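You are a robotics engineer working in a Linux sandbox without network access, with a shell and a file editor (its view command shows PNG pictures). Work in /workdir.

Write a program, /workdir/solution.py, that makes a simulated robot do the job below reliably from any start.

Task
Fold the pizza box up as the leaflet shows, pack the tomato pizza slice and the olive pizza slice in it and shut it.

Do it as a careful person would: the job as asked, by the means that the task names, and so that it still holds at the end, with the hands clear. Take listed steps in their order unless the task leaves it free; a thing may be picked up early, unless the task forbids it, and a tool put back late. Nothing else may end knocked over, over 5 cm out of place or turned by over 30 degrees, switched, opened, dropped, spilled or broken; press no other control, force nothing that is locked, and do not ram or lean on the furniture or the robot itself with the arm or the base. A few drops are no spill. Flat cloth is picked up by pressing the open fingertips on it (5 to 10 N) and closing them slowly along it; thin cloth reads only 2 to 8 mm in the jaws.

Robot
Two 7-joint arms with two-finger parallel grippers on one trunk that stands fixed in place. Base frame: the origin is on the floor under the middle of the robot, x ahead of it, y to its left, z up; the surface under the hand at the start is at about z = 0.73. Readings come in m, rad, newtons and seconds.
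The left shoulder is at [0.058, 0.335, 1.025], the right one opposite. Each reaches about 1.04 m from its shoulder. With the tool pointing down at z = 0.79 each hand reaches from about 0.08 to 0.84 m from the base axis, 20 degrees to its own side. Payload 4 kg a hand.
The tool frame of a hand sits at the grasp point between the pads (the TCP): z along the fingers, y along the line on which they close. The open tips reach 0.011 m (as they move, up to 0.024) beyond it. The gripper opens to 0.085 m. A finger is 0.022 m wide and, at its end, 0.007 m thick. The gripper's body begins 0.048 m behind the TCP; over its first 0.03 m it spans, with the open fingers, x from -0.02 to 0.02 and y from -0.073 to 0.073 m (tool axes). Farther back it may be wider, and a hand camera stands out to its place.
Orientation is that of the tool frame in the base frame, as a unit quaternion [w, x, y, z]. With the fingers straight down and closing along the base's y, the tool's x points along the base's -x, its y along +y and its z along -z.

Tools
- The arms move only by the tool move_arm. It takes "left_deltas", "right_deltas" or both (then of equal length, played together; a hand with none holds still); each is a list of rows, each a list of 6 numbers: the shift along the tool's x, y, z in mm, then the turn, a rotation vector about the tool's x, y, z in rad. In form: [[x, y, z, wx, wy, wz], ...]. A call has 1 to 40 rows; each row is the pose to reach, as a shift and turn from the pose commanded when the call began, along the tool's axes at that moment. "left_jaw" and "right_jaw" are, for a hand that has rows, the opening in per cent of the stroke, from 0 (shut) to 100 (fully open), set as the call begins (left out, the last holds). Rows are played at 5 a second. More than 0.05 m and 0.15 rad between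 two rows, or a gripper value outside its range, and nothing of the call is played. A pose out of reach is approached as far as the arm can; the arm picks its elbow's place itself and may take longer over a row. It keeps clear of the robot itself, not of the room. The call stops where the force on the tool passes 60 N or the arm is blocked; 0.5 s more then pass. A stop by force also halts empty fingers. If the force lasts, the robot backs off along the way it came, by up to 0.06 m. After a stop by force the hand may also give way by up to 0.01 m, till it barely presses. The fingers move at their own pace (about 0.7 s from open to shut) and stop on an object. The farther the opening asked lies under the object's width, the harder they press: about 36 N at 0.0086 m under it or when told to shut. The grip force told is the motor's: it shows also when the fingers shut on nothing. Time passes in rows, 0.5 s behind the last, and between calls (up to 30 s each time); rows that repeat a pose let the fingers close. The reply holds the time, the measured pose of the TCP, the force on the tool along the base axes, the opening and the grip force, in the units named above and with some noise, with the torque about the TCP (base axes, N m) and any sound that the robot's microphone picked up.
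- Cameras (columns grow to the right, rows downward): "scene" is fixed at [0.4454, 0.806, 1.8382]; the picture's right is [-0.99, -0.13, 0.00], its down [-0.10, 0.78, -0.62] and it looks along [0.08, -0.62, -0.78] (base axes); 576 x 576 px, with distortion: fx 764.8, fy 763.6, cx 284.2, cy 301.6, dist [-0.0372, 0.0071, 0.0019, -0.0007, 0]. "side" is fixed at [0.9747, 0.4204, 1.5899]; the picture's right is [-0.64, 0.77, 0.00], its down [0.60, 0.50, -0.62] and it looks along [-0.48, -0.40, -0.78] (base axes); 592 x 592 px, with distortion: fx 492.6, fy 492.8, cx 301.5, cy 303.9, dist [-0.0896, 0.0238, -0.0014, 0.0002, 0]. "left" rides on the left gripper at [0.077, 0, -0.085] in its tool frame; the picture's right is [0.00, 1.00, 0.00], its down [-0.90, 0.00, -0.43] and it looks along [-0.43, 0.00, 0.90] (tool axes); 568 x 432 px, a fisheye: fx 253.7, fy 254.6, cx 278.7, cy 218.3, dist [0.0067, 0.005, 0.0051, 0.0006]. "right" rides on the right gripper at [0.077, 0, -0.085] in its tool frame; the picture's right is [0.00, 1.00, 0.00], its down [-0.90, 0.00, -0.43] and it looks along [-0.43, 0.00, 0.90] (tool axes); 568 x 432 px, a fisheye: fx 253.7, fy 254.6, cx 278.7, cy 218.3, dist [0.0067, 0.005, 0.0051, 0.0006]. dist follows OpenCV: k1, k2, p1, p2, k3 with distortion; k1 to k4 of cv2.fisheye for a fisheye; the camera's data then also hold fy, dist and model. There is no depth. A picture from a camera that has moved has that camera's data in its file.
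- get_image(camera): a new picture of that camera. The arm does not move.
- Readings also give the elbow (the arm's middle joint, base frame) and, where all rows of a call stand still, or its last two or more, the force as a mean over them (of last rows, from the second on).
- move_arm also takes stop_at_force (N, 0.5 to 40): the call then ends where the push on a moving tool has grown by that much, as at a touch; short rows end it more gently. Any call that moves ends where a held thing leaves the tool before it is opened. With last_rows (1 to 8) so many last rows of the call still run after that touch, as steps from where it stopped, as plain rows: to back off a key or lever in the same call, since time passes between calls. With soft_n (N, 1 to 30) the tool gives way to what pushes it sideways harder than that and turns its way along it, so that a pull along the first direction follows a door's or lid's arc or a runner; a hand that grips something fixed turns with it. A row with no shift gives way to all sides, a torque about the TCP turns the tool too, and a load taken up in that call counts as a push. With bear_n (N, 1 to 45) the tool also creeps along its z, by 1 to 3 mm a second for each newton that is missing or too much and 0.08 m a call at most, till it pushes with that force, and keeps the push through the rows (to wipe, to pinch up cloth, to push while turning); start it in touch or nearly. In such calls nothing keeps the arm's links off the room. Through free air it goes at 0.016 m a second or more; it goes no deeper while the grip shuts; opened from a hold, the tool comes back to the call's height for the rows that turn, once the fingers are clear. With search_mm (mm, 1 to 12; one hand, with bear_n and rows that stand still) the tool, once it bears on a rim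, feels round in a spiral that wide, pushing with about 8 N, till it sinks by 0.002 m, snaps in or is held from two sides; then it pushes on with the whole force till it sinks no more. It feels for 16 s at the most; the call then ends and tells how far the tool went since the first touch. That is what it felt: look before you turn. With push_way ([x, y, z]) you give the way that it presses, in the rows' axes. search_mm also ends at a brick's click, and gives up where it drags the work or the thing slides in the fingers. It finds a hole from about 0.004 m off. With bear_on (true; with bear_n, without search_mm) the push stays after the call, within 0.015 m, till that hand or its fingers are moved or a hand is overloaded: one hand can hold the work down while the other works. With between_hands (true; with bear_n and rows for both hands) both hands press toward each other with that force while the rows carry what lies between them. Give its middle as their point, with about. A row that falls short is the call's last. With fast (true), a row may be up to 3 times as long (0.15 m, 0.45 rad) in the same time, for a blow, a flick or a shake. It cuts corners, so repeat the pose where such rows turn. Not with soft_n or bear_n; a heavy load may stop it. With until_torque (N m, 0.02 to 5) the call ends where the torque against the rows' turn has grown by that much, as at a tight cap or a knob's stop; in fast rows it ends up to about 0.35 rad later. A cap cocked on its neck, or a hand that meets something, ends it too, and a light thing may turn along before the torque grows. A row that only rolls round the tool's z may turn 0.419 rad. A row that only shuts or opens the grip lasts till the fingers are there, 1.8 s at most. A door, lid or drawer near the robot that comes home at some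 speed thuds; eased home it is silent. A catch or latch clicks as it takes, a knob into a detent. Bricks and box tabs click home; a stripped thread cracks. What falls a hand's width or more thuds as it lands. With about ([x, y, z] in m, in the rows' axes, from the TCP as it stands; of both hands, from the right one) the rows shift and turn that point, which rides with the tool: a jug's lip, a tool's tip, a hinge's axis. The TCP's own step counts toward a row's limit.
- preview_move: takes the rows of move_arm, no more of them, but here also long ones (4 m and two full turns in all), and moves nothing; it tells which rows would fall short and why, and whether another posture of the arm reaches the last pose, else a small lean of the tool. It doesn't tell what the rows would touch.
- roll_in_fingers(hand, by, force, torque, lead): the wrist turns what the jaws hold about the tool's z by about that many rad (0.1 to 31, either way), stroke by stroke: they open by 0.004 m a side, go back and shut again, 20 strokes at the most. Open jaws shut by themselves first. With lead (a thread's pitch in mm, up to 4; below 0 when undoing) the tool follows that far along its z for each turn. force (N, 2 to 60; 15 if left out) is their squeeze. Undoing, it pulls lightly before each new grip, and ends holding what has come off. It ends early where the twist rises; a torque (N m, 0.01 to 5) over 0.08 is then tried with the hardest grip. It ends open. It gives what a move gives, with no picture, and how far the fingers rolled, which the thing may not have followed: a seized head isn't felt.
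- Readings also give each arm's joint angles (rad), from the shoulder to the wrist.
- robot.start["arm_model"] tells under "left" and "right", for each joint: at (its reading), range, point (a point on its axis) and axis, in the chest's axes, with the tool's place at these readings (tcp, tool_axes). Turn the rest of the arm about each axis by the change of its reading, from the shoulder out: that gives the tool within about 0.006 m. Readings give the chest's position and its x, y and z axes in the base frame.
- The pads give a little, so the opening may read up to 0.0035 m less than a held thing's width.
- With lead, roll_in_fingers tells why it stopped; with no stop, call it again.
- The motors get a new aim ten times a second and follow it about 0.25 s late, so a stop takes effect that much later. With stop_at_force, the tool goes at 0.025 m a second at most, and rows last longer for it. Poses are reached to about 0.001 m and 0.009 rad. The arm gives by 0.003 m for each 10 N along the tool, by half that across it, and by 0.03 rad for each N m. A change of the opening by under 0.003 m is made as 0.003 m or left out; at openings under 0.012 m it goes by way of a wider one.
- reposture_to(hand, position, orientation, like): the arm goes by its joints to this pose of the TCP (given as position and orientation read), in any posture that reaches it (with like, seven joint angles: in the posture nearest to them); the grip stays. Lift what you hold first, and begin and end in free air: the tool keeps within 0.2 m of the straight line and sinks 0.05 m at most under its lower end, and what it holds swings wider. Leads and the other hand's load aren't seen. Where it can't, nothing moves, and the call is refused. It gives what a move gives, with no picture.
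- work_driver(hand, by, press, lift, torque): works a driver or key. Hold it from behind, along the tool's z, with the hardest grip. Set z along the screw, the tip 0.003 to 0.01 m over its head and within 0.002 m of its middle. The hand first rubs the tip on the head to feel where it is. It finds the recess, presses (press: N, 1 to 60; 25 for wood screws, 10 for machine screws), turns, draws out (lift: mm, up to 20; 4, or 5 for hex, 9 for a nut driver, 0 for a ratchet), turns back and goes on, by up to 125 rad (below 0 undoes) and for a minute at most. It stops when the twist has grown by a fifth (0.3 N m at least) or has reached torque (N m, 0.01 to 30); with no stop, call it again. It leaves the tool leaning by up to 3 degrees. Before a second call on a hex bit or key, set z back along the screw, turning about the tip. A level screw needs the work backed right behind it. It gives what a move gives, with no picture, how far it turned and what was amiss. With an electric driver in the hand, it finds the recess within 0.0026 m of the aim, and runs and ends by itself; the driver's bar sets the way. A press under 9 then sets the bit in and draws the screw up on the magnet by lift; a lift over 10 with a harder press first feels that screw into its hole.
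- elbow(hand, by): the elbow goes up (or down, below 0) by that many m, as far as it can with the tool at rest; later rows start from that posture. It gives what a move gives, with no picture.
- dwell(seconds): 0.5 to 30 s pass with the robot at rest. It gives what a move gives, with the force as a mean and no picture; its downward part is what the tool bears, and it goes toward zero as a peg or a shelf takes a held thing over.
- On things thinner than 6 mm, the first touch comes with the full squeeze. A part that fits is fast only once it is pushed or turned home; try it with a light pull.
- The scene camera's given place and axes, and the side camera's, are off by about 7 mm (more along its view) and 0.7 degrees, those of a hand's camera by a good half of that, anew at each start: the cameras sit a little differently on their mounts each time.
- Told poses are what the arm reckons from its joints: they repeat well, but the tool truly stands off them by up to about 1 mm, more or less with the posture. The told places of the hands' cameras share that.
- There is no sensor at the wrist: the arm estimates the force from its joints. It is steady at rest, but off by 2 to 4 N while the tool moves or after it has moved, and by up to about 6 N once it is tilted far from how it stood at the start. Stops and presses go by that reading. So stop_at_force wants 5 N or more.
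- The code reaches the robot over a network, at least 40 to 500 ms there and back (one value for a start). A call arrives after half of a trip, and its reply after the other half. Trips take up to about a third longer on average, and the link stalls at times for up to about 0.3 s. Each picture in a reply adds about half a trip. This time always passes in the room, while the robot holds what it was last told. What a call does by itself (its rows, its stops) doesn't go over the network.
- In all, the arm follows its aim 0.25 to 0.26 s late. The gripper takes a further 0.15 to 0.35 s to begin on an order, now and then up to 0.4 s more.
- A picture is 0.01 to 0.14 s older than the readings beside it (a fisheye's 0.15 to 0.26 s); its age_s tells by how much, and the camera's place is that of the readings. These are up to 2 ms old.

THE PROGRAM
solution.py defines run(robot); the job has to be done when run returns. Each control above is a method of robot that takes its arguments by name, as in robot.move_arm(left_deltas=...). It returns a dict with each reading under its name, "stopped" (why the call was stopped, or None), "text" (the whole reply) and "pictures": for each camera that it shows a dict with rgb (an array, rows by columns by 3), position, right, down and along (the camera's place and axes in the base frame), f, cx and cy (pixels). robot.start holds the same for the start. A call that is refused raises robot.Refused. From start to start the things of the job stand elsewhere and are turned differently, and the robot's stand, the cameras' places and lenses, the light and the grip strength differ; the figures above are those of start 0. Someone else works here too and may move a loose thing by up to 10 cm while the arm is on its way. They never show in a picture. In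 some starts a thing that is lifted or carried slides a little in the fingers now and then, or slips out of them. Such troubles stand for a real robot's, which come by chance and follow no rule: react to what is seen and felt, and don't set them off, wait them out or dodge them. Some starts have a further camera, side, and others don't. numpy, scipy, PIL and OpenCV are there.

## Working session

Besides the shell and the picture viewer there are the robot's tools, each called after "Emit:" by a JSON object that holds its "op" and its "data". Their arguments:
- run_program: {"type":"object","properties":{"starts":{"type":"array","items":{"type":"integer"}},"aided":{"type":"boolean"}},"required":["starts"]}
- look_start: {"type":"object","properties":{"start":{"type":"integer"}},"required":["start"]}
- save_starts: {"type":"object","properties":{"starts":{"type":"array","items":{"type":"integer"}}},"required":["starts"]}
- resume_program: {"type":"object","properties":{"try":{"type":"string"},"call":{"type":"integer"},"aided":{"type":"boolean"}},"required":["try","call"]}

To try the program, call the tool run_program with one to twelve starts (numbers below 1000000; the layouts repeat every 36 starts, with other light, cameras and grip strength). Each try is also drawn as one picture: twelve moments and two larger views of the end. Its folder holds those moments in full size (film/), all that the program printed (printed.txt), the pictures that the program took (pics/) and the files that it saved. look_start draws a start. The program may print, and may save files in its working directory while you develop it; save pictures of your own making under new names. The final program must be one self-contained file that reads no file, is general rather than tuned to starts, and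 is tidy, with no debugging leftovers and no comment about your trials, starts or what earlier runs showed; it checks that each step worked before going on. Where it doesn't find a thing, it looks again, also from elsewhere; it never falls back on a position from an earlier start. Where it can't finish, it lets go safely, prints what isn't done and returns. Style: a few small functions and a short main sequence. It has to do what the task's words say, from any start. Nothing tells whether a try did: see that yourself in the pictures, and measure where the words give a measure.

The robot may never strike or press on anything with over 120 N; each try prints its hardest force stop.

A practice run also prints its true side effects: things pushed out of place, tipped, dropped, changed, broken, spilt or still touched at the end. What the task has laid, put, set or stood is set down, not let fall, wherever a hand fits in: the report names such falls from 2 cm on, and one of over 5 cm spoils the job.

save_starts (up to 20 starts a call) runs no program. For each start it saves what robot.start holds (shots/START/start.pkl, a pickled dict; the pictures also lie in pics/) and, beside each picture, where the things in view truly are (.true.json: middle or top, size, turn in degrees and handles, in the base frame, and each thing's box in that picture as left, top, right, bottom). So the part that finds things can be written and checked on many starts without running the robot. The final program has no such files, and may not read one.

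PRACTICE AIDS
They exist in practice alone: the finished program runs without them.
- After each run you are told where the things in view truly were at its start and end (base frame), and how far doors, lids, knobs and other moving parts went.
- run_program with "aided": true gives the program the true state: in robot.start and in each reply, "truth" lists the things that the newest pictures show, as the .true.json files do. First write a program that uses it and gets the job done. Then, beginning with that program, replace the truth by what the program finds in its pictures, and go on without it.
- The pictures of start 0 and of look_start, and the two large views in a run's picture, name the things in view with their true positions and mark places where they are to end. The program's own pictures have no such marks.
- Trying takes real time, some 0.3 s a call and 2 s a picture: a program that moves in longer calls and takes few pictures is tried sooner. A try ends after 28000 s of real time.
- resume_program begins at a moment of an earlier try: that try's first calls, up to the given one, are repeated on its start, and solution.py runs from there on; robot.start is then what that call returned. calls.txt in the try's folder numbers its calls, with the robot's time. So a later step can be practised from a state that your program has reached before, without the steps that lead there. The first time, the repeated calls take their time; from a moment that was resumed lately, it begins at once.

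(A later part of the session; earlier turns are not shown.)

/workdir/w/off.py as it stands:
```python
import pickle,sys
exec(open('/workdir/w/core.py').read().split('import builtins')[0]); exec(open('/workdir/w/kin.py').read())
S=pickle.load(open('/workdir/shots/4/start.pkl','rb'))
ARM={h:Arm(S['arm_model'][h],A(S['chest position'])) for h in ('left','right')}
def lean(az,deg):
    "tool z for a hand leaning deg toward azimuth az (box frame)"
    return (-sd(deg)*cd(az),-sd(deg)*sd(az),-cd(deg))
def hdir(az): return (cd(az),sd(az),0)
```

```bash
cd /workdir; cat p/f_steps.py
```

```text
# ---------------------------------------------------------------- moving the box

def near(place, goal):
    return np.all(abs(np.r_[place[:2] - goal[:2], wrap(place[2] - goal[2])]) < (9, 14, 4))


def drag(job, goal):
    """Slide the flat blank under two fingers so that its middle nears `goal`; the fingers slip, so go farther."""
    middle = apply(job.box, 85 * Y)
    way = 1.2 * np.r_[goal[:2] - middle[:2], wrap(goal[2] - job.place[2])]
    way /= max(1, np.linalg.norm(way[:2]) / 170, abs(way[2]) / 45)
    apart = min(205, 100 / max(abs(sin(job.place[2])), 0.1))

    def fingers(share, z):
        moved = shift(middle + share * np.r_[way[:2], 0]) @ turn(share * way[2] * Z)
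        return {hand: finger(apply(moved, (0, side * apart, z)), 0, 12 * side) for hand, side in zip(HANDS, (1, -1))}
    job.arms.travel(fingers(0, 60), gap=0)
    job.arms.move(fingers(0, 10), 120)
    job.arms.move(fingers(0, -5), 40, pushing=True)
    stroke = [fingers(share, -5) for share in np.linspace(0.2, 1, 5)]
    job.arms.move({hand: [poses[hand] for poses in stroke] for hand in HANDS}, 50, pushing=True)


def board_on_blank(job):
    """The pose of the board, x along the gap between its slices, if it lies on the blank."""
    if len(job.slices) == 2:
        first, second = (piece.place for piece in job.slices)
        across = second - first
        board = on_table(*(first + second)[:2] / 2, wrap(np.degrees(np.arctan2(-across[0], across[1])), 215, 180))
        places = grid(board[:2, 3], 150, 3)
        under = paint([apply(board, np.sign(SLICE) * 88)[:, :2]], places)
        card = paint([corners[:, :2] for corners in folded(job.box, {})], places)
        if 75 < np.linalg.norm(across[:2]) < 100 and (under * card).any():
            return board


def pull_from_under(job, board):
    """Hold the board down between its slices, at the end farther from the blank, and draw the blank away."""
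    middle = apply(job.box, 85 * Y)
    end = 50 * np.sign((board[:3, 3] - middle) @ board[:3, 0])

    def fingers(on_board, on_card, away=0):
        return {"left": board @ finger((end, 0, on_board), 0), "right": finger(middle + (0, -away, on_card), 0, -12)}
    job.arms.travel(fingers(80, 60), gap=0)
    job.arms.move(fingers(30, 12), 100)
    job.arms.move(fingers(10, -7), 30, pushing=True)
    job.arms.move(fingers(10, -7, 120), 40, pushing=True)


def lay_out(job):
    """Bring the blank square in front of the robot, clear of the table's edge and of the board."""
    goal = np.array([max(job.edge + 175, 355), min(job.board - 260, -50), 180])
    for _ in range(14):
        if near(job.place, goal):
            return
        if (board := board_on_blank(job)) is not None:
            pull_from_under(job, board)
        elif abs(wrap(job.place[2] - 180)) < 50:
            drag(job, goal - (0, 85, 0))
        else:
            room = np.array([job.edge + 205, goal[1] - 200, 180])
            there = np.linalg.norm(apply(job.box, 85 * Y)[:2] - room[:2]) < 60
            drag(job, room if there else np.r_[room[:2], job.place[2]])
        job.look()
    raise Trouble("the blank does not slide into place")


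def carry(job, margin):
    """Slide the tray by its front wall to beside the board, `margin` from the table's edge."""
    arms, goal = job.arms, np.array([max(job.edge, 195) + margin, min(job.board - 135, -10), 180])
    for _ in range(3):
        if near(job.place, goal):
            return
        arms.travel({"left": job.at((0, -92.3, 100), gap=40)}, gap=40)
        arms.move({"left": job.at((0, -92.3, 20), gap=40)}, 100)
        arms.move({"left": job.at((0, -92.3, 20), gap=6)}, gap=0, rest=6, pushing=True)
        if 4 < arms.gap("left") < 9:
            job.place = goal
            arms.move({"left": job.at((0, -92.3, 20), gap=6)}, 80, 17, pushing=True)
        arms.grip("left", 30)
        job.look()
    raise Trouble("the tray does not slide into place")


# ---------------------------------------------------------------- folding

class Flap:
    """An upright finger that works on a flap; its inner tip goes to places (outward, up) from the hinge."""

    def __init__(self, job, hand, hinge, outward, length, camera):
        self.job, self.hand, self.hinge, self.outward = job, hand, np.array([*hinge, 0.0]), outward
        self.length, self.camera = length, camera
        self.lean = job.stretch(hinge) if hand == "left" and outward[0] else 0

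    def pose(self, out, up):
        return self.job.at(self.hinge + (out + 11) * self.outward + (up - 7 * sin(self.lean)) * Z, self.camera, self.lean)

    def go(self, places, speed=50):
        """Returns by how much the card holds the finger back at the last place."""
        arms, path = self.job.arms, [self.pose(*place) for place in places]
        arms.move({self.hand: path}, speed, pushing=True)
        return (arms.felt(self.hand) - path[-1])[:3, 3] @ self.job.box[:3, :3] @ self.outward

    def seat(self, up):
        """Set the finger on the table and push it 9 mm into the flap's edge, wherever that is felt."""
        self.go([(self.length + 7, up), (self.length + 7, 6)], 100)
        places = [(self.length + 7, -1.8)]
        for _ in range(3):
            off = self.go(places + [(self.length - 9, -1.8)], 40) - 9
            self.hinge, places = self.hinge + off * self.outward, []
            if abs(off) < 1.3:
                return

    def rise(self, *angles):
        return self.go([(self.length * cos(a) - 9, 0.95 * self.length * sin(a) - 0.5) for a in angles])

    def loosen(self):
        """Take the flat flap's edge up by friction, and seat the finger at it anew."""
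        for _ in range(4):
            self.seat(25)
            if self.rise(1, 2, 3.5, 5, 7.5, 10, 13, 16, 19, 22) > 3:
                break
        self.seat(20)

    def fold(self, angle, top):
        """Take the flap from its present angle over to `top`, since it springs back by some 60 degrees."""
        if angle < 20:
            self.loosen()
        else:
            self.go([(self.length + 7, 60), (self.length + 7, 4)], 100)
        self.rise(*(a for a in (2, 4, 7, 11, 15, 19, 23, 28, 34, 40) if angle < 20 or a > 10))
        radius = 0.8 * self.length
        arc = [(radius * cos(a) + sin(a), 0.75 + radius * sin(a) - cos(a)) for a in np.linspace(110, top, 4)]
        self.go([(1, 0.61 * self.length), *arc])
        self.job.arms.wait(10)
        self.go([*arc[-2::-1], (20, radius), (24, 75)], 60)


def fold_side(job, side):
    worker, holder, s = ("left", "right", 1) if side == "near" else ("right", "left", -1)
    flap = Flap(job, worker, (91 * s, -40), s * X, 51.5, 90 + 90 * s)
    job.hold(holder, (-25 * s, -40 + 30 * s), 45 * s, worker, flap.pose(58, 110), flap.camera)
    flap.fold(job.angles[f"{side} side"], 160)


def fold_ear(job, side, end):
    """Sweep an ear of a standing side round to the inside."""
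    s, t = 1 if side == "near" else -1, 1 if end == "back" else -1
    worker, holder, spot, lean = ("left", "right", (0, 50), 30) if t < 0 else \
        ("left", "right", (-30, 195), 30) if s > 0 else ("right", "left", (0, -55), -35)

    tilt = min(job.stretch((s * x, t * y)) for x, y in ((120, 130), (48, 125), (14, 58))) if worker == "left" else 0

    def beside(x, y, z=50):
        return job.at((s * x, t * y, z), lean=tilt) @ shift((32 + tilt / 2) * Z)

    def sweep(places, speed):
        job.arms.move({worker: [beside(*place) for place in places]}, speed, pushing=True)
    job.hold(holder, spot, lean, worker, beside(120, 130, 130))
    sweep([(120, 130)], 120)
    sweep([(75, 134), (48, 120), (42, 90), (48, 66), *[(59, 59)] * 10], 50)
    sweep([(40, 58), (14, 58)], 60)


def raise_front(job):
    """Lift the front's three panels by their edge and push them against the ears."""
    inner = Flap(job, "left", (0, -149), -Y, 53.5, 90)
    job.hold("right", (0, 50), 30, "left", inner.pose(60, 120))
    if job.angles["front wall"] < 20:
        inner.loosen()
    else:
        inner.go([(60, 100), (60, 4)], 100)
    front = Flap(job, "left", inner.hinge[:2] + (0, 54.4), -Y, 107.9, 90)
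    front.rise(1, 2, 3.5, 5.5, 7.5, 10, 13, 16, 20, 24, 28, 33, 38, 44)
    arc = [(r * cos(a), r * sin(a)) for r, a in ((98, 54), (97, 72), (96, 84), (95, 96), (94, 108), (92, 118))]
    front.go(arc)
    job.arms.wait(8)
    front.go([*arc[-2::-1], (65, 65), (90, 70), (95, 120)], 70)
    job.angles.update({"wall top": 15, "inner wall": 15})


def lock_front(job):
    """Roll the inner wall over the ears between open jaws, hold its foot at the slots and press the tabs home."""
    arms, clicks = job.arms, job.arms.clicks

    def jaws(out, up, lean=0, gap=32):
        """The outer finger's tip lies `out` before the front wall's hinge."""
        return job.at((-55, -94.6 - out + gap / 2 * cos(lean), up + gap / 2 * sin(lean)), lean=-lean, gap=gap)
    job.hold("right", (0, 50), 30, "left", jaws(110, 110, 50), camera=0)
    arc = [jaws(80 * cos(a) + 28, 80 * sin(a) - 33, 50) for a in (45, 55, 65, 75, 85, 97, 107)]
    arms.move({"left": [jaws(105, 26, 50), arc[0]]}, 100, gap=32)
    arms.move({"left": arc}, 40, pushing=True)
    for p in ((3, 43, 35), (3, 43, 20), (2.5, 42, 0), (2.5, 30), (2, 18), (2, 6)):
        arms.move({"left": jaws(*p)}, 30, 15, pushing=True)
    arms.move({"left": jaws(2, 6, 0, 18)}, 10, gap=18, rest=2, pushing=True)
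    arms.move({"left": jaws(0.75, 8, 0, 6)}, 10, gap=0, rest=6, pushing=True)
    arms.lift(["right"], 85)
    arms.move({"right": [job.at((60, -92, z), 0, 18) for z in (85, 58)]}, 100)
    arms.bear("right", 35)
    arms.grip("left", 8, 8)
    arms.wait(2)
    arms.grip("left", 24)
    if arms.clicks == clicks:
        raise Trouble("the tabs have not clicked")
    job.angles.update({"wall top": 90, "inner wall": 90})


def fold_flap(job, top):
    flap = Flap(job, "right", (0, 328.2), Y, 44.5, 270)
    job.hold("left", (0, 210), -45, "right", flap.pose(52, 110))
    flap.fold(job.angles["flap"], top)


def lid_arc(angle):
    """Where the flap's hinge is when back wall and lid swing up together."""
    return BACK_HINGE * Y + 234 * (cos(angle) * Y + sin(angle) * Z)


def pinch(job, hand, pose):
    job.arms.move({hand: pose}, gap=0, rest=6, pushing=True)
    if not 0.8 < job.arms.gap(hand) < 4:
        raise Trouble("the flap is not in the jaws")


def raise_back(job):
    """Stand the back wall and lid up by the flap, then lay them back to fold the wings against the table."""
    arms = job.arms
    carry(job, 165)
    if job.angles["flap"] < 60:
        fold_flap(job, 140)
        job.look(["flap"])
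    job.hold("left", (0, -5), -25, "right", job.at(lid_arc(0) + 100 * Z, gap=56))
    swing = [job.at(lid_arc(a) + 10 * Z, gap=1.5) for a in (0, 5, 10, 20, 30, 40, 50, 60, 70, 80, 88)]
    arms.move({"right": swing[0]}, 100, gap=56)
    pinch(job, "right", swing[0])
    arms.move({"right": swing + swing[-1:] * 8}, 100, pushing=True)
    held = arms.gap("right") > 0.8
    if held:
        arms.move({"right": swing[::-1]}, 100, pushing=True)
    arms.grip("right", 85)
    if not held:
        raise Trouble("the lid has slipped")


def fold_wing(job, side):
    carry(job, 165 if side == "near" else 115)
    worker, holder, spot, lean, s = ("left", "right", (-25, 280), 40, 1) if side == "near" else \
        ("right", "left", (0, 210), -45, -1)
    flap = Flap(job, worker, (87.3 * s, 225 if side == "near" else 245), s * X, 43.7, 180)
    job.hold(holder, spot, lean, worker, flap.pose(51, 110))
    flap.fold(job.angles[f"{side} wing"], 160)


# ---------------------------------------------------------------- packing and shutting

SLOTS = (53, -22)


def slices_seen(job, spot, half=240):
    """The slices around a spot of the table, seen from above by the left hand."""
    job.arms.lift(["left"])
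    job.arms.travel({"left": finger((spot[0] - 40, spot[1], TABLE + 190), 0)}, gap=0)
    return find_slices(job.view("left"), spot, half)


def in_tray(job, piece):
    """The slice's Y in the tray, or None if it does not lie wholly inside."""
    corners = apply(np.linalg.inv(job.box) @ on_table(*piece.place), SLICE)
    return corners[:, 1].mean() if np.all(abs(corners[:, :2]) < (86, 91)) else None


def pick(job, piece):
    """Look at the slice once more from close by, feel for what it lies on and take it gently by its sides."""
    arms = job.arms

    def over(z, gap, back=0):
        return on_table(*piece.place[:2], wrap(piece.place[2], 215, 180)) @ finger((-back, 0, z), 0, gap=gap)
    for _ in range(3):
        arms.travel({"left": over(110, 0, 40)})
        aimed = piece.place
        seen = find_slices(job.view("left"), aimed[:2], 210)
        if not seen:
            raise Trouble("the slice is not seen")
        piece = min(seen, key=lambda other: abs(other.redness - piece.redness))
        if np.linalg.norm(piece.place[:2] - aimed[:2]) < 15:
            break
    arms.travel({"left": over(100, 70)}, gap=70)
    arms.move({"left": over(36, 70)}, 100)
    arms.move({"left": over(-3, 70)}, 20, stop_at_force=7)
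    floor = (arms.felt("left") - over(0, 70))[2, 3]
    if floor > 19:
        raise Trouble("a finger has met the slice")
    arms.move({"left": over(floor + 3, 50)}, 40)
    arms.grip("left", 49, 6)
    arms.lift(["left"], 70, 70)


def put(job, y):
    arms = job.arms
    arms.travel({"left": job.at((0, y, 68), gap=50)}, speed=120)
    if arms.reading["left_grasp_force"] < 0.7:
        raise Trouble("the slice is not in the jaws")
    arms.move({"left": job.at((0, y, 5), gap=50)}, 60, pushing=True)
    arms.grip("left", 58)
    arms.lift(["left"], 80, 100)


def pack(job):
    """Put the slices in the tray, the redder one first, until both are seen lying there."""
    x, y = job.place[:2]
    spots = [(x + 90, job.board + 100), (x + 20, y + 130), (x + 190, job.board + 170), (x + 20, job.board + 200)]
    for _ in range(6):
        packed = [y for piece in slices_seen(job, job.place[:2]) if (y := in_tray(job, piece)) is not None]
        if len(packed) == 2:
            return
        for spot in spots:
            loose = [piece for piece in slices_seen(job, spot) if in_tray(job, piece) is None]
            if len(loose) >= 2 - len(packed):
                break
        if not loose:
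            break
        pick(job, max(loose, key=lambda piece: piece.redness))
        put(job, max(SLOTS, key=lambda slot: abs(slot - packed[0])) if packed else SLOTS[0])
    raise Trouble("a slice is not in the tray")


def behind_lid(job, fold, along, lean, clear=0, wall=90):
    """A finger's pose that bears on the lid's outside, `along` from its hinge, with the lid folded by `fold`."""
    up, out = (0, cos(wall + fold), sin(wall + fold)), (0, sin(wall + fold), -cos(wall + fold))
    hinge = (0, BACK_HINGE + WALL * cos(wall), 0.75 + WALL * sin(wall))
    return job.at(hinge + along * np.array(up) + (1 + clear) * np.array(out), 90, lean) @ shift(11 * X)


def before_front(job, y, z, lean=70):
    return job.at((0, y, z), 90, -lean)


def stand_lid(job):
    """Swing the lid up by its flap with the left hand and hand it over to the right one's finger."""
    arms = job.arms

    def on_flap(angle, off=18):
        tilt = max(112 + 0.15 * angle, 90 - job.stretch((0, 320)))
        return job.at(lid_arc(angle) + off * (cos(tilt) * Y + sin(tilt) * Z), lean=90 - tilt, gap=1.5)
    arms.travel({"left": on_flap(0, 90), "right": job.at((0, 430, 200), 90, 20)})
    arms.move({"left": on_flap(0)}, 100, gap=36)
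    pinch(job, "left", on_flap(0))
    arms.move({"left": [on_flap(a) for a in (5, 10, 20, 30, 40, 50, 60, 70, 78, 85)]}, 100, pushing=True)
    if arms.gap("left") < 0.8:
        raise Trouble("the lid has slipped")
    arms.move({"right": [behind_lid(job, 0, 70, 45, clear, 85) for clear in (70, 12, 1)]}, 120, pushing=True)
    arms.grip("left", 50, 3)
    arms.move({"left": on_flap(85, 80)})


def shut(job):
    """Fold the lid over against a finger at the front, tuck the flap in and press the lid home."""
    arms = job.arms
    stand_lid(job)
    arms.travel({"left": before_front(job, -130, 220, 50)}, gap=0)
    arms.move({"left": [before_front(job, y, 38, 60) for y in (-135, -101)]}, 150, pushing=True)
    folding = ((0, 45, 40), (15, 40, 35), (30, 40, 28), (45, 42, 20), (58, 70, 12), (66, 100, 6), (70, 120, 0))
    arms.move({"right": [behind_lid(job, *step) for step in folding]}, 40, 25, pushing=True)
    arms.move({"left": [before_front(job, -130, 45, 62), before_front(job, -130, 115)]}, 100, pushing=True)
    arms.move({"left": [before_front(job, y, -15 - y) for y in (-105, -95, -84)]}, 35, pushing=True)
    arms.move({"left": before_front(job, -87.5, 66.5), "right": behind_lid(job, 80, 135, 0)}, 30, pushing=True)
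    arms.move({"left": before_front(job, -125, 75)}, 60, pushing=True)
    pressing = [behind_lid(job, *step) for step in ((85, 150, 0), (89, 155, 0), (91.5, 158, 0))]
    arms.move({"right": pressing + pressing[-1:] * 8}, 25, pushing=True, stop_at_force=15)
    arms.lift(["right"], 110, 50)


# ---------------------------------------------------------------- the job

Step = namedtuple("Step", "name action wanted")
STEPS = [
    Step("laying out the blank", lay_out, {}),
    *(Step(f"the {side} side", partial(fold_side, side=side), {f"{side} side": 72}) for side in ("near", "far")),
    *(Step(f"the {side} {end} ear", partial(fold_ear, side=side, end=end), {f"{side} {end} ear": 62})
      for side, end in (("far", "back"), ("near", "back"), ("near", "front"), ("far", "front"))),
    Step("the front wall", raise_front, {"front wall": 35}),
    Step("the inner wall", lock_front, {"front wall": 80}),
    Step("the back wall", raise_back, {"flap": 0}),
    *(Step(f"the {side} wing", partial(fold_wing, side=side), {f"{side} wing": 82}) for side in ("near", "far")),
    Step("the flap", partial(fold_flap, top=165), {"flap": 80}),
    Step("packing the slices", pack, {}),
    Step("shutting the lid", shut, {"back wall": 75, "lid": 84}),
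]


def attempt(job, step):
    """Do a step and look whether its hinges stand as wanted; three tries."""
    for _ in range(3):
        try:
            step.action(job)
            worked = True
        except Trouble as trouble:
            print(f"{step.name}: {trouble}")
            worked = False
        if step.wanted or not worked:
            job.look(step.wanted)
        if worked and all(job.angles[name] >= least for name, least in step.wanted.items()):
            return
    raise Trouble(f"{step.name} did not work")


def run(robot):
    job = Job(robot)
    try:
        survey(job)
        for step in STEPS:
            attempt(job, step)
    except (Trouble, robot.Refused) as trouble:
        print(f"Not done: {trouble}")
```

```bash
cd /workdir; ls runs; cut -c1-260 runs/047_start40/log.txt | sed -n 1,130p
```

```text
003_start0
004_start0
005_start4
006_start4
007_start4
008_start4
009_start4
010_start4
011_start4
012_start4
013_start4
014_start4
015_start4
016_start4
017_start4
018_start4
019_start4
020_start4
021_start4
022_start4
023_start4
024_start4
025_start4
026_start4
027_start4
028_start4
029_start4
030_start4
031_start4
032_start4
033_start4
034_start4
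035_start4
036_start4
037_start4
038_start4
039_start4
040_start4
041_start101
041_start125
041_start46
041_start55
041_start63
041_start64
041_start68
041_start89
042_start55
042_start63
042_start64
042_start89
043_start40
043_start55
043_start64
043_start89
044_start40
044_start55
044_start64
044_start89
045_start40
046_start40
047_start40
#STEP the front wall call 108 t238
 109 t242 hold.travel l F[-2, -1, 2] w0/23.8 j7=0.8 r F[-1, -3, 0] w0/21.8 j7=0.7 nside=86 nbear=82 nfear=83 fside=84 fbear=83 ffear=88 box[355, -100, 731, 178, 0] tomato[317, 289, 750, 62, 0] olive[394, 251, 750, 67, 0] board[355, 270, 736, 334, 0] 
 111 t244 raise_front.hold r F[-2, -1, 1] w0/21.2 j7=0.9  
 112 t246 hold.bear r F[-2, -4, 31] w0/21.7 j7=0.9  
 113 t248 seat.go l F[0, 1, 1] w0/23.5 j7=0.7  
 114 t250 seat.go l F[2, 17, 10] w0/20.2 j7=0.6  
 115 t252 rise.go l F[1, 15, 3] w0/20.1 j7=0.6 wtop=10 iwall=11 
 116 t254 seat.go l F[0, 1, 0] w0/24.2 j7=0.7 wtop=0 iwall=0 
 117 t255 seat.go l F[2, 16, 6] w0/20.5 j7=0.6  
 118 t259 rise.go l F[0, 4, 1] w0/20.7 j7=0.6 fwall=24 wtop=22 iwall=26 
 119 t263 raise_front.go l F[-1, 2, 2] w0/21.0 j7=0.5 fwall=91 wtop=30 nfear=102 ffear=100 
 120 t272 raise_front.wait l F[0, 2, 2] w0/19.9 j7=0.5  
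 121 t277 raise_front.go l F[0, 1, 1] w0/23.9 j7=0.8 fwall=51 wtop=15 iwall=13 nfear=83 ffear=88 
 122 t278 look.lift l F[0, 1, 0] w0/23.5 j7=0.8 r F[0, 0, -1] w0/21.6 j7=0.6  
 123 t282 look.travel l F[0, 1, 0] w0/24.2 j7=-0.9 r F[0, 1, 0] w0/21.5 j7=-0.1  
-125 see lr [ 353.7 -101.1  178. ] err [-0.3 -0.9 -0.1] 357 fwall 50/51 
#STEP the inner wall call 125 t282
 126 t290 hold.travel l F[-1, 0, 0] w0/24.3 j7=1.0 r F[-2, -1, 1] w0/22.1 j7=2.8  
 128 t292 lock_front.hold r F[-2, 0, 0] w0/22.0 j7=2.8  
 129 t294 hold.bear r F[-4, -3, 29] w0/21.9 j7=2.8  
 130 t297 lock_front l F[0, 1, -1] w32/0.2 j7=1.3  
 131 t300 lock_front l F[2, 4, 0] w32/0.0 j7=1.3 fwall=92 wtop=26 iwall=19 nfear=108 ffear=107 
 132 t302 lock_front l F[1, 1, 3] w32/0.3 j7=0.7 fwall=96 wtop=34 iwall=24 nside=79 nfear=122 fside=79 ffear=123 
 133 t305 lock_front l F[-3, 4, 7] w32/0.7 j7=0.1 wtop=47 nfear=128 ffear=128 
 134 t308 lock_front l F[0, -1, 14] w35/5.4 j7=-0.4 wtop=51 iwall=28 
 135 t309 lock_front l F[0, 2, 12] w37/5.8 j7=-0.4 wtop=54 iwall=24 
 136 t311 lock_front l F[-3, 7, 26] w38/13.2 j7=-0.4 wtop=46 iwall=32 
 137 t312 lock_front l F[-7, 14, 43] w40/12.2 j7=-0.4 wtop=40 iwall=40 
 138 t314 lock_front l F[-4, 2, 36] w41/11.9 j7=-0.3 wtop=38 iwall=44 nfear=131 ffear=131 
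 139 t317 lock_front l F[-2, -6, 29] w41/11.8 j7=-0.3 nside=82 fside=82 
 140 t318 lock_front.lift r F[0, -2, 0] w0/22.1 j7=2.6 iwall=47 
 141 t321 lock_front r F[0, -1, 1] w0/21.6 j7=2.0  
 142 t323 lock_front.bear r F[-4, 1, 35] w0/22.0 j7=2.0 wtop=48 iwall=39 
!143 t325 lock_front.grip l F[0, 2, 1] w34/10.9 j7=-0.3 wtop=58 iwall=27 nfear=134 ffear=134 leaflet[732, -117, 863, 288, 0] ['stopped in row 1 (left hand): the held thing left the tool; the commanded pose is now the measured one']
 144 t328 lock_front.grip l F[-6, 1, 32] w34/11.4 j7=-0.3  
 145 t331 lock_front.wait l F[-6, 1, 32] w34/12.2 j7=-0.3 nside=85 fside=85 
 146 t338 lock_front.grip l F[1, 1, 3] w34/11.5 j7=-0.3  
the inner wall: the tabs have not clicked
!147 t340 look.lift l F[0, 1, 1] w34/11.0 j7=-0.4 r F[-1, -2, 0] w0/22.1 j7=2.0 fwall=66 wtop=35 nside=80 nfear=84 fside=80 ffear=88 box[351, -124, 731, 177, 0] ['stopped in row 2 (left hand): the held thing left the tool; the commanded pose is now the measure
 148 t341 look.lift l F[0, 1, 1] w34/10.9 j7=-0.4 r F[-3, -1, -1] w0/21.6 j7=2.1 fwall=56 
 149 t346 look.travel l F[0, 1, 2] w34/11.3 j7=-0.7 r F[-1, 0, -1] w0/22.3 j7=-0.1  
-151 see lr [ 351.2 -125.4  177.1] err [ 0.2 -1.1  0.1] 416 fwall 57/56 wtop 15/34 
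 152 t354 hold.travel l F[1, -1, 0] w34/11.5 j7=1.1 r F[0, -2, 1] w0/21.8 j7=3.0  
 154 t357 lock_front.hold r F[-1, -1, 1] w0/21.8 j7=3.1  
 155 t359 hold.bear r F[-2, -1, 28] w0/21.6 j7=3.1  
 156 t361 lock_front l F[0, 1, -1] w32/0.1 j7=1.4  
 157 t365 lock_front l F[1, 2, -1] w32/0.4 j7=1.3 fwall=84 nfear=88 
 158 t367 lock_front l F[-2, 1, 2] w32/1.0 j7=0.9 fwall=89 wtop=42 iwall=34 nfear=96 ffear=96 
 159 t369 lock_front l F[0, 4, 4] w32/0.8 j7=0.3 wtop=47 iwall=42 nside=84 nfear=99 fside=84 ffear=100 
 160 t372 lock_front l F[1, 1, 3] w31/0.3 j7=-0.3 wtop=59 iwall=55 nfear=94 ffear=94 
 161 t373 lock_front l F[-1, 1, 4] w31/0.8 j7=-0.3 wtop=67 iwall=64 nside=88 fside=88 
 162 t375 lock_front l F[1, 2, 3] w32/0.8 j7=-0.3 wtop=81 
 163 t376 lock_front l F[0, 2, 5] w31/0.3 j7=-0.3 wtop=89 
!164 t378 lock_front l F[0, 2, 2] w19/1.0 j7=-0.2 wtop=80 iwall=85 nfear=90 ffear=90 ['stopped in row 6 (left hand): the held thing left the tool; the commanded pose is now the measured one']
 165 t379 lock_front l F[-1, 2, 2] w19/0.9 j7=-0.2  
 166 t382 lock_front l F[0, 3, 2] w6/29.8 j7=-0.2 wtop=74 iwall=106 
 167 t383 lock_front.lift r F[-1, -1, -1] w0/21.9 j7=2.7  
 168 t386 lock_front r F[-3, 0, 1] w0/21.9 j7=2.1  
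 169 t388 lock_front.bear r F[-4, -7, 36] w0/21.7 j7=2.1  
!170 t391 lock_front.grip l F[-1, 1, 1] w9/0.0 j7=-0.2 wtop=97 iwall=83 box[352, -125, 734, 177, 2] ['heard: click, click']
 171 t394 lock_front.wait l F[-1, 1, 1] w9/0.2 j7=-0.2  
 172 t396 lock_front.grip l F[-1, 1, 1] w24/0.0 j7=-0.2  
 173 t398 look.lift l F[0, 0, 1] w24/0.0 j7=-0.3 r F[1, 1, 0] w0/22.3 j7=2.1 box[351, -126, 731, 177, 0] 
 174 t403 look.travel l F[0, 2, 1] w0/24.3 j7=-0.6 r F[0, 2, 0] w0/21.8 j7=-0.0  
-176 see lr [ 352.  -127.7  177. ] err [ 1.  -1.4 -0.1] 501 fwall 90/90 
#STEP the back wall call 176 t403
 177 t407 carry.travel l F[0, 1, 1] w40/0.1 j7=-0.4  
 178 t409 raise_back.carry l F[-1, 1, 1] w40/0.0 j7=-0.3  
 179 t411 raise_back.carry l F[0, 1, 2] w6/29.7 j7=-0.3  
 180 t414 raise_back.carry l F[-2, 0, 4] w6/30.1 j7=-0.0 box[358, -11, 731, 180, 0] 
 181 t416 carry.grip l F[-1, 1, 1] w30/0.0 j7=-0.0 wtop=94 
 182 t418 look.lift l F[0, 0, 0] w30/0.1 j7=-0.2 r F[0, 1, 0] w0/21.9 j7=-0.0  
 183 t420 look.travel l F[0, 2, 1] w0/21.6 j7=-0.4 r F[-2, 0, -1] w0/21.6 j7=-0.5  
-185 see lr [358.  -11.8 179.6] err [ 0.8 -1.2 -0.1] 478 
 186 t426 hold.travel l F[0, 1, -1] w0/21.7 j7=0.9 r F[-1, 0, -1] w0/21.6 j7=1.7  
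 188 t429 fold_flap.hold l F[1, 1, 1] w0/21.4 j7=1.1  
 189 t431 hold.bear l F[-6, 9, 29] w0/20.9 j7=1.1  
 190 t433 seat.go r F[-1, 1, 0] w0/21.9 j7=1.5  
 191 t435 seat.go r F[-2, -19, 4] w0/19.6 j7=1.5  
 192 t438 rise.go r F[-1, -20, 4] w0/19.8 j7=1.5 flap=22 
 193 t439 seat.go r F[-1, 0, 1] w0/21.8 j7=1.5 flap=5 
 194 t441 seat.go r F[-2, -18, 5] w0/20.2 j7=1.5  
 195 t444 rise.go r F[1, -3, 2] w0/20.4 j7=1.5 flap=56 
 196 t446 fold.go r F[0, -1, 1] w0/19.9 j7=1.3 flap=140 
 197 t457 fold.wait l F[-4, 9, 30] w0/20.6 j7=1.1  
 198 t460 fold.go r F[0, 0, -1] w0/21.7 j7=1.6 flap=83 
 199 t461 look.lift l F[-1, 1, 0] w0/20.8 j7=0.8 r F[-2, -1, 0] w0/22.1 j7=1.6  
 200 t465 look.travel l F[0, 1, 1] w0/21.2 j7=-0.5 r F[0, 0, -2] w0/21.5 j7=-0.4  
-202 see lr [358.3 -12.4 179.6] err [ 0.3 -0.7  0.1] 534 flap 83/83 
 203 t470 hold.travel l F[0, 1, 1] w0/21.1 j7=0.5 r F[0, 1, 0] w0/22.0 j7=0.0  
 205 t473 raise_back.hold l F[0, 1, 1] w0/21.5 j7=0.9  
 206 t475 hold.bear l F[-3, 2, 30] w0/21.2 j7=0.9  
 207 t477 raise_back r F[0, 0, 1] w56/0.0 j7=-0.0  
 208 t480 raise_back.pinch r F[-1, 4, 1] w2/23.1 j7=-0.0 flap=90 
 209 t488 raise_back r F[-2, 0, -5] w2/24.0 j7=-0.7 wtop=91 iwall=88 bwall=78 lid=12 flap=-1 nbear=89 fbear=89 
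 210 t494 raise_back r F[-1, 1, 2] w2/23.1 j7=-0.0 bwall=0 lid=-0 flap=90 nbear=82 fbear=83 
 211 t497 raise_back.grip r F[-2, 2, 1] w85/0.0 j7=-0.0 lid=4 flap=39 
 212 t500 look.lift l F[0, 2, -1] w0/21.5 j7=0.4 r F[-1, 2, 0] w85/0.0 j7=0.0  
 213 t502 look.travel l F[0, 0, 0] w0/21.2 j7=-0.5 r F[0, -1, 0] w0/21.4 j7=-0.4  
*215 see lr [357.2 -15.2 179.7] err [-0.6 -3.9 -0. ] 373 flap 36/39 
#STEP the near wing call 215 t502
 216 t507 hold.travel l F[1, 1, 1] w0/21.4 j7=-1.0 r F[-1, -1, 0] w0/21.9 j7=1.1  
*217 confirm [-0.3 -3.5 -0.1] 16
 218 t510 fold_wing.hold r F[-3, -1, 1] w0/21.4 j7=1.2 lid=1 flap=35 
 219 t512 hold.bear r F[-3, -4, 30] w0/21.1 j7=1.2 flap=31 
 220 t514 seat.go l F[-1, 2, 2] w0/21.2 j7=-0.9  
 221 t516 seat.go l F[-11, 4, 4] w0/19.7 j7=-0.9  
 222 t519 rise.go l F[-11, 2, 0] w0/20.4 j7=-0.9 nwing=19 
 223 t520 seat.go l F[-1, 2, 1] w0/21.5 j7=-1.0 nwing=4 
 224 t521 seat.go l F[-9, 3, 4] w0/20.2 j7=-0.9  
 225 t524 rise.go l F[-8, 3, 5] w0/20.3 j7=-0.9 nwing=44 
 226 t527 fold.go l F[0, 1, 3] w0/19.5 j7=-0.9 nwing=156 
 227 t538 fold.wait l F[0, 1, 3] w0/20.3 j7=-0.9  
 228 t541 fold.go l F[0, 1, 0] w0/21.0 j7=-0.9 nwing=93 
 229 t543 look.lift l F[0, 0, 0] w0/21.5 j7=-1.0 r F[-2, -1, -1] w0/21.2 j7=1.0  
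 230 t546 look.travel l F[1, 0, 1] w0/21.4 j7=-0.5 r F[-2, 1, 0] w0/21.2 j7=-0.4  
-232 see lr [360.4 -12.9 179.3] err [ 0.4 -1.7 -0. ] 482 nwing 91/93 
#STEP the far wing call 232 t546
 233 t550 carry.travel l F[-1, 0, 2] w40/0.1 j7=-0.2  
 234 t552 fold_wing.carry l F[0, 1, 2] w40/0.1 j7=-0.1  
 235 t554 fold_wing.carry l F[0, 1, 2] w6/29.6 j7=-0.1  
 236 t556 fold_wing.carry l F[0, 1, 1] w6/29.6 j7=-0.1 box[309, -10, 731, 180, 0] 
 237 t558 carry.grip l F[0, 2, 1] w30/0.1 j7=-0.1  
 238 t560 look.lift l F[0, 0, 0] w30/0.0 j7=-0.4 r F[-1, 2, -1] w0/21.5 j7=-0.4  
 239 t562 look.travel l F[0, 1, 1] w0/21.8 j7=-0.6 r F[0, 0, -1] w0/21.4 j7=-0.5  
-241 see lr [310.  -12.7 179.7] err [ 1.  -2.3 -0.2] 425 
 242 t568 hold.travel l F[0, 1, 0] w0/21.6 j7=0.9 r F[-1, 1, 1] w0/21.7 j7=-0.2  
 244 t570 fold_wing.hold l F[1, 0, 0] w0/21.6 j7=1.1  
 245 t572 hold.bear l F[-3, 10, 29] w0/21.2 j7=1.2  
 246 t575 seat.go r F[-2, 0, 0] w0/21.8 j7=-0.1  
```

```bash
cd /workdir; cut -c1-220 runs/047_start40/log.txt | sed -n 131,300p; ls runs/047_start40 runs/047_start40/film; cat w/dry.py | head -80
```

```text
 247 t577 seat.go r F[13, -3, 0] w0/20.0 j7=-0.2 fwing=3 
 248 t580 rise.go r F[9, 0, 1] w0/20.9 j7=-0.2 fwing=24 box[310, -13, 731, 180, 0] 
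 249 t581 seat.go r F[-1, 1, 1] w0/21.5 j7=-0.2 fwing=6 
 250 t582 seat.go r F[11, -1, 1] w0/20.0 j7=-0.2  
 251 t585 rise.go r F[4, -1, 2] w0/20.1 j7=-0.2 fwing=50 
 252 t588 fold.go r F[1, -1, 1] w0/20.1 j7=-0.2 fwing=158 
 253 t599 fold.wait l F[-3, 8, 30] w0/21.6 j7=1.2  
 254 t603 fold.go r F[-1, 1, 0] w0/21.1 j7=-0.2 fwing=94 
 255 t605 look.lift l F[0, 0, 0] w0/21.3 j7=0.9 r F[-1, 1, -1] w0/21.5 j7=-0.2  
 256 t608 look.travel l F[0, 1, 0] w0/21.4 j7=-0.5 r F[0, 2, 0] w0/21.4 j7=-0.5  
*258 see lr [311.2 -14.1 179.6] err [ 1.5 -2.5 -0. ] 550 fwing 98/94 
#STEP the flap call 258 t608
 259 t614 hold.travel l F[0, 0, 0] w0/21.6 j7=0.9 r F[-2, 1, 0] w0/21.5 j7=1.9  
 261 t617 fold_flap.hold l F[0, 0, 0] w0/21.2 j7=1.0  
 262 t619 hold.bear l F[-4, 10, 30] w0/22.1 j7=1.1  
 263 t622 fold.go r F[-1, 1, 0] w0/21.4 j7=1.9  
 264 t624 rise.go r F[-2, -1, 0] w0/20.2 j7=1.8 flap=56 
 265 t628 fold.go r F[-1, -1, 2] w0/19.8 j7=1.6 flap=162 
 266 t638 fold.wait l F[-4, 8, 30] w0/21.4 j7=1.1  
 267 t641 fold.go r F[0, 0, -2] w0/21.1 j7=1.8 flap=98 
 268 t643 look.lift l F[0, 1, -1] w0/20.9 j7=0.8 r F[-2, 0, 0] w0/21.7 j7=1.8  
 269 t646 look.travel l F[0, 0, 0] w0/21.1 j7=-0.6 r F[-2, -1, 0] w0/21.7 j7=-0.5  
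-271 see lr [312.1 -15.3 179.7] err [ 1.4 -2.  -0.1] 526 flap 94/98 
#STEP packing the slices call 271 t646
 272 t650 slices_seen.lift l F[0, 0, 0] w0/21.5 j7=-0.6  
 273 t652 slices_seen.travel l F[1, 0, 1] w0/21.3 j7=-0.6  
-  slices [([345.0, 247.0, -1.0], 1.42)]
 275 t654 slices_seen.lift l F[1, 1, 1] w0/21.2 j7=-0.6  
 276 t656 slices_seen.travel l F[0, 1, 1] w0/21.1 j7=0.1  
-  slices [([317.0, 288.0, 63.0], 1.39), ([394.0, 250.0, 66.0], 1.23)]
 278 t662 pick.travel l F[1, -1, 1] w0/21.4 j7=2.3  
-  slices [([316.0, 289.0, 62.0], 1.54), ([393.0, 250.0, 67.0], 1.33)]
 280 t664 pick.travel l F[0, 0, 2] w0/21.2 j7=2.2  
-  slices [([316.0, 289.0, 62.0], 1.43), ([393.0, 251.0, 67.0], 1.3)]
 282 t666 pick.travel l F[0, 1, 1] w70/0.0 j7=2.1  
 283 t668 pack.pick l F[0, 1, 1] w70/0.0 j7=2.2  
!284 t671 pack.pick l F[0, 1, 2] w70/1.0 j7=2.3  ["stopped in row 9 (left hand): the force on the tool changed by as much as was asked; the commanded pose now lies on the row's line, as far along as the tool got"]
 285 t672 pack.pick l F[0, 0, 1] w70/0.0 j7=2.3  
 286 t675 pick.grip l F[1, 0, 3] w50/2.0 j7=2.3  
 287 t676 pick.lift l F[-1, 1, -1] w50/1.0 j7=2.1 olive[394, 252, 808, 67, 0] 
 288 t680 put.travel l F[0, 0, 1] w50/1.3 j7=-0.3 olive[311, -68, 804, 179, 0] 
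 289 t683 pack.put l F[0, 1, 1] w50/1.1 j7=-0.2 olive[311, -68, 741, 179, 0] 
 290 t685 put.grip l F[0, 1, 2] w58/0.2 j7=-0.2  
 291 t687 put.lift l F[0, 0, -1] w58/0.1 j7=-0.3  
 292 t688 slices_seen.lift l F[0, 0, 0] w58/0.1 j7=-0.4  
 293 t690 slices_seen.travel l F[0, 0, -1] w0/24.6 j7=-0.4  
-  slices [([310.0, -67.0, -1.0], 1.31)]
 295 t692 slices_seen.lift l F[0, 0, -1] w0/24.4 j7=-0.4  
 296 t694 slices_seen.travel l F[-1, 0, 2] w0/25.3 j7=0.2  
-  slices [([317.0, 288.0, 63.0], 1.38)]
 298 t700 pick.travel l F[0, 0, 1] w0/24.6 j7=2.4  
-  slices [([316.0, 289.0, 62.0], 1.54)]
 300 t702 pick.travel l F[0, 0, 1] w71/0.0 j7=2.3  
 301 t704 pack.pick l F[-1, 0, 1] w71/0.0 j7=2.6  
!302 t706 pack.pick l F[-2, 1, 7] w67/3.2 j7=2.6  ["stopped in row 9 (left hand): the force on the tool changed by as much as was asked; the commanded pose now lies on the row's line, as far along as the tool got"]
!303 t707 pack.pick l F[0, 1, 0] w66/0.0 j7=2.6  ['stopped in row 1 (left hand): the held thing left the tool; the commanded pose is now the measured one']
 304 t708 pack.pick l F[-1, 0, 1] w70/0.1 j7=2.6  
!305 t711 pick.grip l F[0, 0, 1] w50/2.1 j7=2.6  ['stopped in row 4 (left hand): the held thing left the tool; the commanded pose is now the measured one']
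 306 t713 pick.grip l F[0, 0, 1] w50/1.1 j7=2.6  
 307 t715 pick.lift l F[-1, 2, -1] w50/1.2 j7=2.4 tomato[317, 289, 807, 62, 0] 
 308 t719 put.travel l F[-1, 0, 0] w50/0.8 j7=-0.0 tomato[311, 6, 802, 180, 0] 
 309 t721 pack.put l F[0, 2, 3] w50/2.2 j7=0.1 tomato[311, 7, 740, 179, 0] 
 310 t724 put.grip l F[0, 1, 2] w58/0.0 j7=0.1  
 311 t725 put.lift l F[0, 0, 0] w58/0.0 j7=-0.1  
 312 t726 slices_seen.lift l F[1, 0, 0] w58/0.0 j7=-0.1  
 313 t728 slices_seen.travel l F[0, 0, 1] w0/24.0 j7=-0.4  
-  slices [([312.0, 5.0, -1.0], 1.46), ([309.0, -68.0, 0.0], 1.3)]
#STEP shutting the lid call 314 t728
 315 t733 stand_lid.travel l F[0, 1, 1] w0/24.1 j7=-0.4 r F[-2, 1, -1] w0/21.1 j7=-0.6  
 316 t735 shut.stand_lid l F[0, 0, 2] w36/0.0 j7=-0.4  
 317 t738 stand_lid.pinch l F[0, 0, 2] w2/23.3 j7=-0.4 flap=111 
 318 t744 shut.stand_lid l F[0, -1, -1] w2/23.5 j7=0.0 bwall=58 lid=24 flap=40 nbear=88 fbear=88 box[310, 8, 735, 180, 3] tomato[311, 29, 744, 179, 3] olive[311, -46, 747, 180, 3] 
 319 t748 shut.stand_lid r F[-1, -2, -1] w0/21.3 j7=-0.2  
 320 t750 stand_lid.grip l F[1, -1, 0] w50/0.0 j7=0.0 flap=67 box[310, 9, 731, 180, 0] tomato[311, 29, 740, 179, 0] olive[311, -46, 740, 180, 0] 
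 321 t751 shut.stand_lid l F[0, -1, 0] w50/0.0 j7=-0.1  
 322 t756 shut.travel l F[0, 0, 0] w0/24.4 j7=2.7  
 323 t760 shut l F[1, 1, 0] w0/19.8 j7=3.0 bwall=66 lid=29 box[310, -14, 731, 180, 0] tomato[311, 6, 740, 179, 0] olive[311, -69, 740, 180, 0] 
 324 t765 shut r F[-1, 0, 0] w0/19.8 j7=-2.1 bwall=90 lid=69 
 325 t767 shut l F[0, 0, -2] w0/23.9 j7=2.6  
 326 t771 shut l F[-1, 0, -1] w0/19.9 j7=2.6 bwall=87 lid=73 flap=101 
 327 t773 shut l F[0, 2, -1] w0/20.4 j7=2.6 r F[-2, -2, 2] w0/20.3 j7=-2.1 bwall=90 lid=79 flap=110 
 328 t774 shut l F[-1, 0, 0] w0/24.0 j7=2.7 flap=96 
 329 t779 shut r F[-2, 1, 1] w0/20.1 j7=-2.1 lid=91 flap=89 
 330 t781 shut.lift r F[-1, 1, 0] w0/21.9 j7=-2.2  
 331 t783 look.lift l F[1, 0, 0] w0/24.0 j7=2.6 r F[-1, 2, 0] w0/21.6 j7=-2.2 bwall=88 
 332 t788 look.travel l F[-1, 1, 1] w0/24.5 j7=-0.9 r F[-1, 1, 0] w0/21.9 j7=-0.5  
-334 see lr [310.7 -16.5 179.6] err [ 0.4 -1.9 -0. ] 320 bwall 0/88 lid 0/90 
 335 t795 stand_lid.travel l F[0, 0, 0] w0/24.8 j7=-1.0 r F[-1, 0, -1] w0/21.4 j7=-0.3  
 336 t796 shut.stand_lid l F[0, 0, 0] w36/0.1 j7=-1.0  
 337 t799 stand_lid.pinch l F[0, 0, 0] w0/24.4 j7=-1.0  
shutting the lid: the flap is not in the jaws
 338 t801 look.lift l F[0, 2, 0] w0/24.7 j7=-1.1 r F[-1, 0, -1] w0/21.4 j7=-0.3  
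 339 t806 look.travel l F[-1, 0, -1] w0/24.4 j7=-0.8 r F[-1, 1, 1] w0/21.2 j7=-0.5  
-341 see lr [310.5 -16.4 179.7] err [ 0.3 -1.8  0. ] 324 bwall 0/88 lid 0/90 
 342 t813 stand_lid.travel l F[0, 1, 2] w0/24.4 j7=-1.0 r F[-2, 0, 0] w0/21.3 j7=-0.3  
 343 t815 shut.stand_lid l F[0, 1, 0] w36/0.0 j7=-1.0  
 344 t818 stand_lid.pinch l F[0, 1, 0] w0/24.8 j7=-1.0  
shutting the lid: the flap is not in the jaws
 345 t820 look.lift l F[-1, 0, 1] w0/23.7 j7=-1.1 r F[-2, 0, 0] w0/21.6 j7=-0.3  
 346 t824 look.travel l F[0, 1, 0] w0/24.7 j7=-0.8 r F[-2, -1, 0] w0/21.2 j7=-0.5  
-348 see lr [308.9 -16.4 179.7] err [-1.4 -1.8  0.1] 318 bwall 0/88 lid 0/90 
Not done: shutting the lid did not work
#END call 348 t824 {'fwall': 90, 'wtop': 90, 'iwall': 89, 'bwall': 88, 'lid': 90, 'flap': 89, 'nside': 89, 'nwing': 93, 'nbear': 90, 'nfear': 90, 'fside': 89, 'fwing': 94, 'fbear': 90, 'ffear': 90}
runs/047_start40:
calls.txt
film
film.png
log.txt
pics
printed.txt
sees.pkl
solution.py
state_108.pkl
state_125.pkl
state_176.pkl
state_215.pkl
state_232.pkl
state_258.pkl
state_271.pkl
state_314.pkl

runs/047_start40/film:
00_237s.png
01_263s.png
02_294s.png
03_328s.png
04_367s.png
05_407s.png
06_488s.png
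07_543s.png
08_603s.png
09_672s.png
10_748s.png
11_825s.png
"""dry.py layouts...: play the program against a kinematic stand-in: python errors, reach, hand-to-hand room"""
import sys,glob,pickle,traceback,numpy as np
sys.path.insert(0,'/workdir/w')
K={}; exec(open('/workdir/w/off.py').read(),K)
from lay import truth
G={}; exec(compile(''.join(open(f).read() for f in sorted(glob.glob('/workdir/p/*.py'))),'prog','exec'),G)
globals().update({k:G[k] for k in 'shift turn Rotation HANDS apply on_table Slice'.split()})
class Fake:
    class Refused(Exception): pass
    def __init__(s,S):
        s.start=S; s.r=dict(S); s.r['text']=''; s.r['stopped']=None; s.t=0; s.n=0; s.worst={}; s.jaw={h:85 for h in HANDS}
        s.P={h:G['Arms'](s).aim[h] for h in HANDS}
    def who(s): return '.'.join([f.name for f in traceback.extract_stack() if f.filename=='prog' and f.name not in('play','move','run','attempt')][:2])
    def out(s):
        for h in HANDS:
            s.r[h+'_position']=s.P[h][:3,3]/1000; s.r[h+'_orientation']=np.roll(Rotation.from_matrix(s.P[h][:3,:3]).as_quat(),1)
            w=s.jaw[h]; who=s.who()
            s.r[h+'_gripper_width']=(w or (6.5 if 'carry' in who or 'lock' in who else 1.5))/1000; s.r[h+'_grasp_force']=2
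        s.r['text']='heard: click' ; s.n+=1
        return dict(s.r)
    def check(s,hs):
        who=s.who(); W=s.worst.setdefault(who,dict(gap=999,miss=0,lim=9,ymin=9,xmax=0))
        pl=lambda h:(s.P[h][:3,3]/1000,s.P[h][:3,:3])
        if np.linalg.norm(s.P['left'][:3,3]-s.P['right'][:3,3])<330: W['gap']=min(W['gap'],K['gap'](pl('left'),int(s.jaw['left']),pl('right'),int(s.jaw['right'])))
        for h in hs:
            best=None
            for q3 in (0,-0.5,0.5,-1,1):
                q,e,m=K['ARM'][h].ik(*pl(h),q3)
                if best is None or (e>0.002,-m)<(best[1]>0.002,-best[2]): best=(q,e,m)
                if e<0.002 and m>0.15: break
            W['miss']=max(W['miss'],best[1]*1000); W['lim']=min(W['lim'],best[2])
            pts=K['hp'](pl(h),int(s.jaw[h])); low=pts[pts[:,2]<1.0]
            if len(low): W['ymin']=min(W['ymin'],low[:,1].min()); W['xmax']=max(W['xmax'],low[:,0].max())
    def move_arm(s,**k):
        hs=[h for h in HANDS if h+'_deltas' in k]; P0=dict(s.P); n=len(k[hs[0]+'_deltas']); assert 1<=n<=40
        for h in hs:
            if h+'_jaw' in k: assert 0<=k[h+'_jaw']<=100; s.jaw[h]=k[h+'_jaw']*0.85
        for i in range(n):
            for h in hs:
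                d=np.array(k[h+'_deltas'][i]); new=P0[h]@shift(d[:3])@turn(np.degrees(d[3:])); st=np.linalg.inv(s.P[h])@new
                assert np.linalg.norm(st[:3,3])<=50 and np.radians(np.linalg.norm(G['turn_of'](st)))<=0.15,s.who()
                s.P[h]=new
            if GEO and (i==n-1 or i%4==3): s.check(hs)
        s.t+=n/5+0.7
        return s.out()
    def dwell(s,seconds): s.t+=seconds; return s.out()
    def reposture_to(s,hand,position,orientation,like=None):
        s.P[hand]=shift(np.array(position)*1000); s.P[hand][:3,:3]=Rotation.from_quat(np.roll(orientation,-1)).as_matrix(); return s.out()
GEO='q' not in sys.argv
_go=G['Flap'].go
G['Flap'].go=lambda s,*a,**k:(_go(s,*a,**k),9)[1]
for lay in [int(a) for a in sys.argv[1:] if a!='q']:
    T=truth(lay); S=pickle.load(open(f'/workdir/shots/{lay}/start.pkl','rb')); rb=Fake(S); st={'packed':0}
    pc=lambda t,r:Slice(np.r_[np.array(t['centre'][:2])*1000,t['yaw']],r)
    def survey(job):
        b=T['pizza box']; job.place=np.r_[np.array(b['centre'][:2])*1000,b['yaw']%360]
        job.edge=T['bottle pump']['centre'][0]*1000-325 if 'bottle pump' in T else 226
        job.slices=[pc(T['tomato pizza slice'],1.5),pc(T['olive pizza slice'],1.2)]; st['job']=job
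        for h,y in zip(HANDS,(130,-250)): job.arms.reposture(h,G['finger']((400,y,1050),0),[0]*7)
    def see(job,hands,hinges=(),**k):
        for n in hinges: job.angles[n]=90
    def wrap_(name,after):
        f=ORIG.setdefault(name,G[name]) 
        def g(job,*a,**k): f(job,*a,**k); after(job,*a,**k)
        G[name]=g
    ORIG=globals().setdefault('ORIG',{})
    def dragged(job,goal): job.place=np.r_[apply(on_table(*goal),(0,-85,0))[:2],goal[2]]
    def pulled(job,b): job.place=job.place-(0,110,0)
    def putted(job,*a): st['packed']+=1
    wrap_('drag',dragged); wrap_('pull_from_under',pulled); wrap_('put',putted)
    def find(view,mid,half,**k):
        job=st['job']; return [Slice(np.r_[apply(job.box,(0,(53,-22)[i],0))[:2],0],p.redness) if i<st['packed'] else p for i,p in enumerate(job.slices)]
    G['survey']=survey; G['Job'].see=see; G['Job'].confirm=lambda *a:0; G['Job'].view=lambda job,h:None; G['find_slices']=find
    G['run'](rb); print('layout',lay,'calls',rb.n,'t %.0f'%rb.t,'edge %.0f'%st['job'].edge,'board %.0f'%st['job'].board,st['job'].place.round())
    for who,W in rb.worst.items():
        if W['gap']<20 or W['miss']>2 or W['lim']<0.05 or W['ymin']<-0.75 or W['xmax']>st['job'].edge/1000+0.40: print('   ',who,{k:round(float(v),2) for k,v in W.items()})
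```

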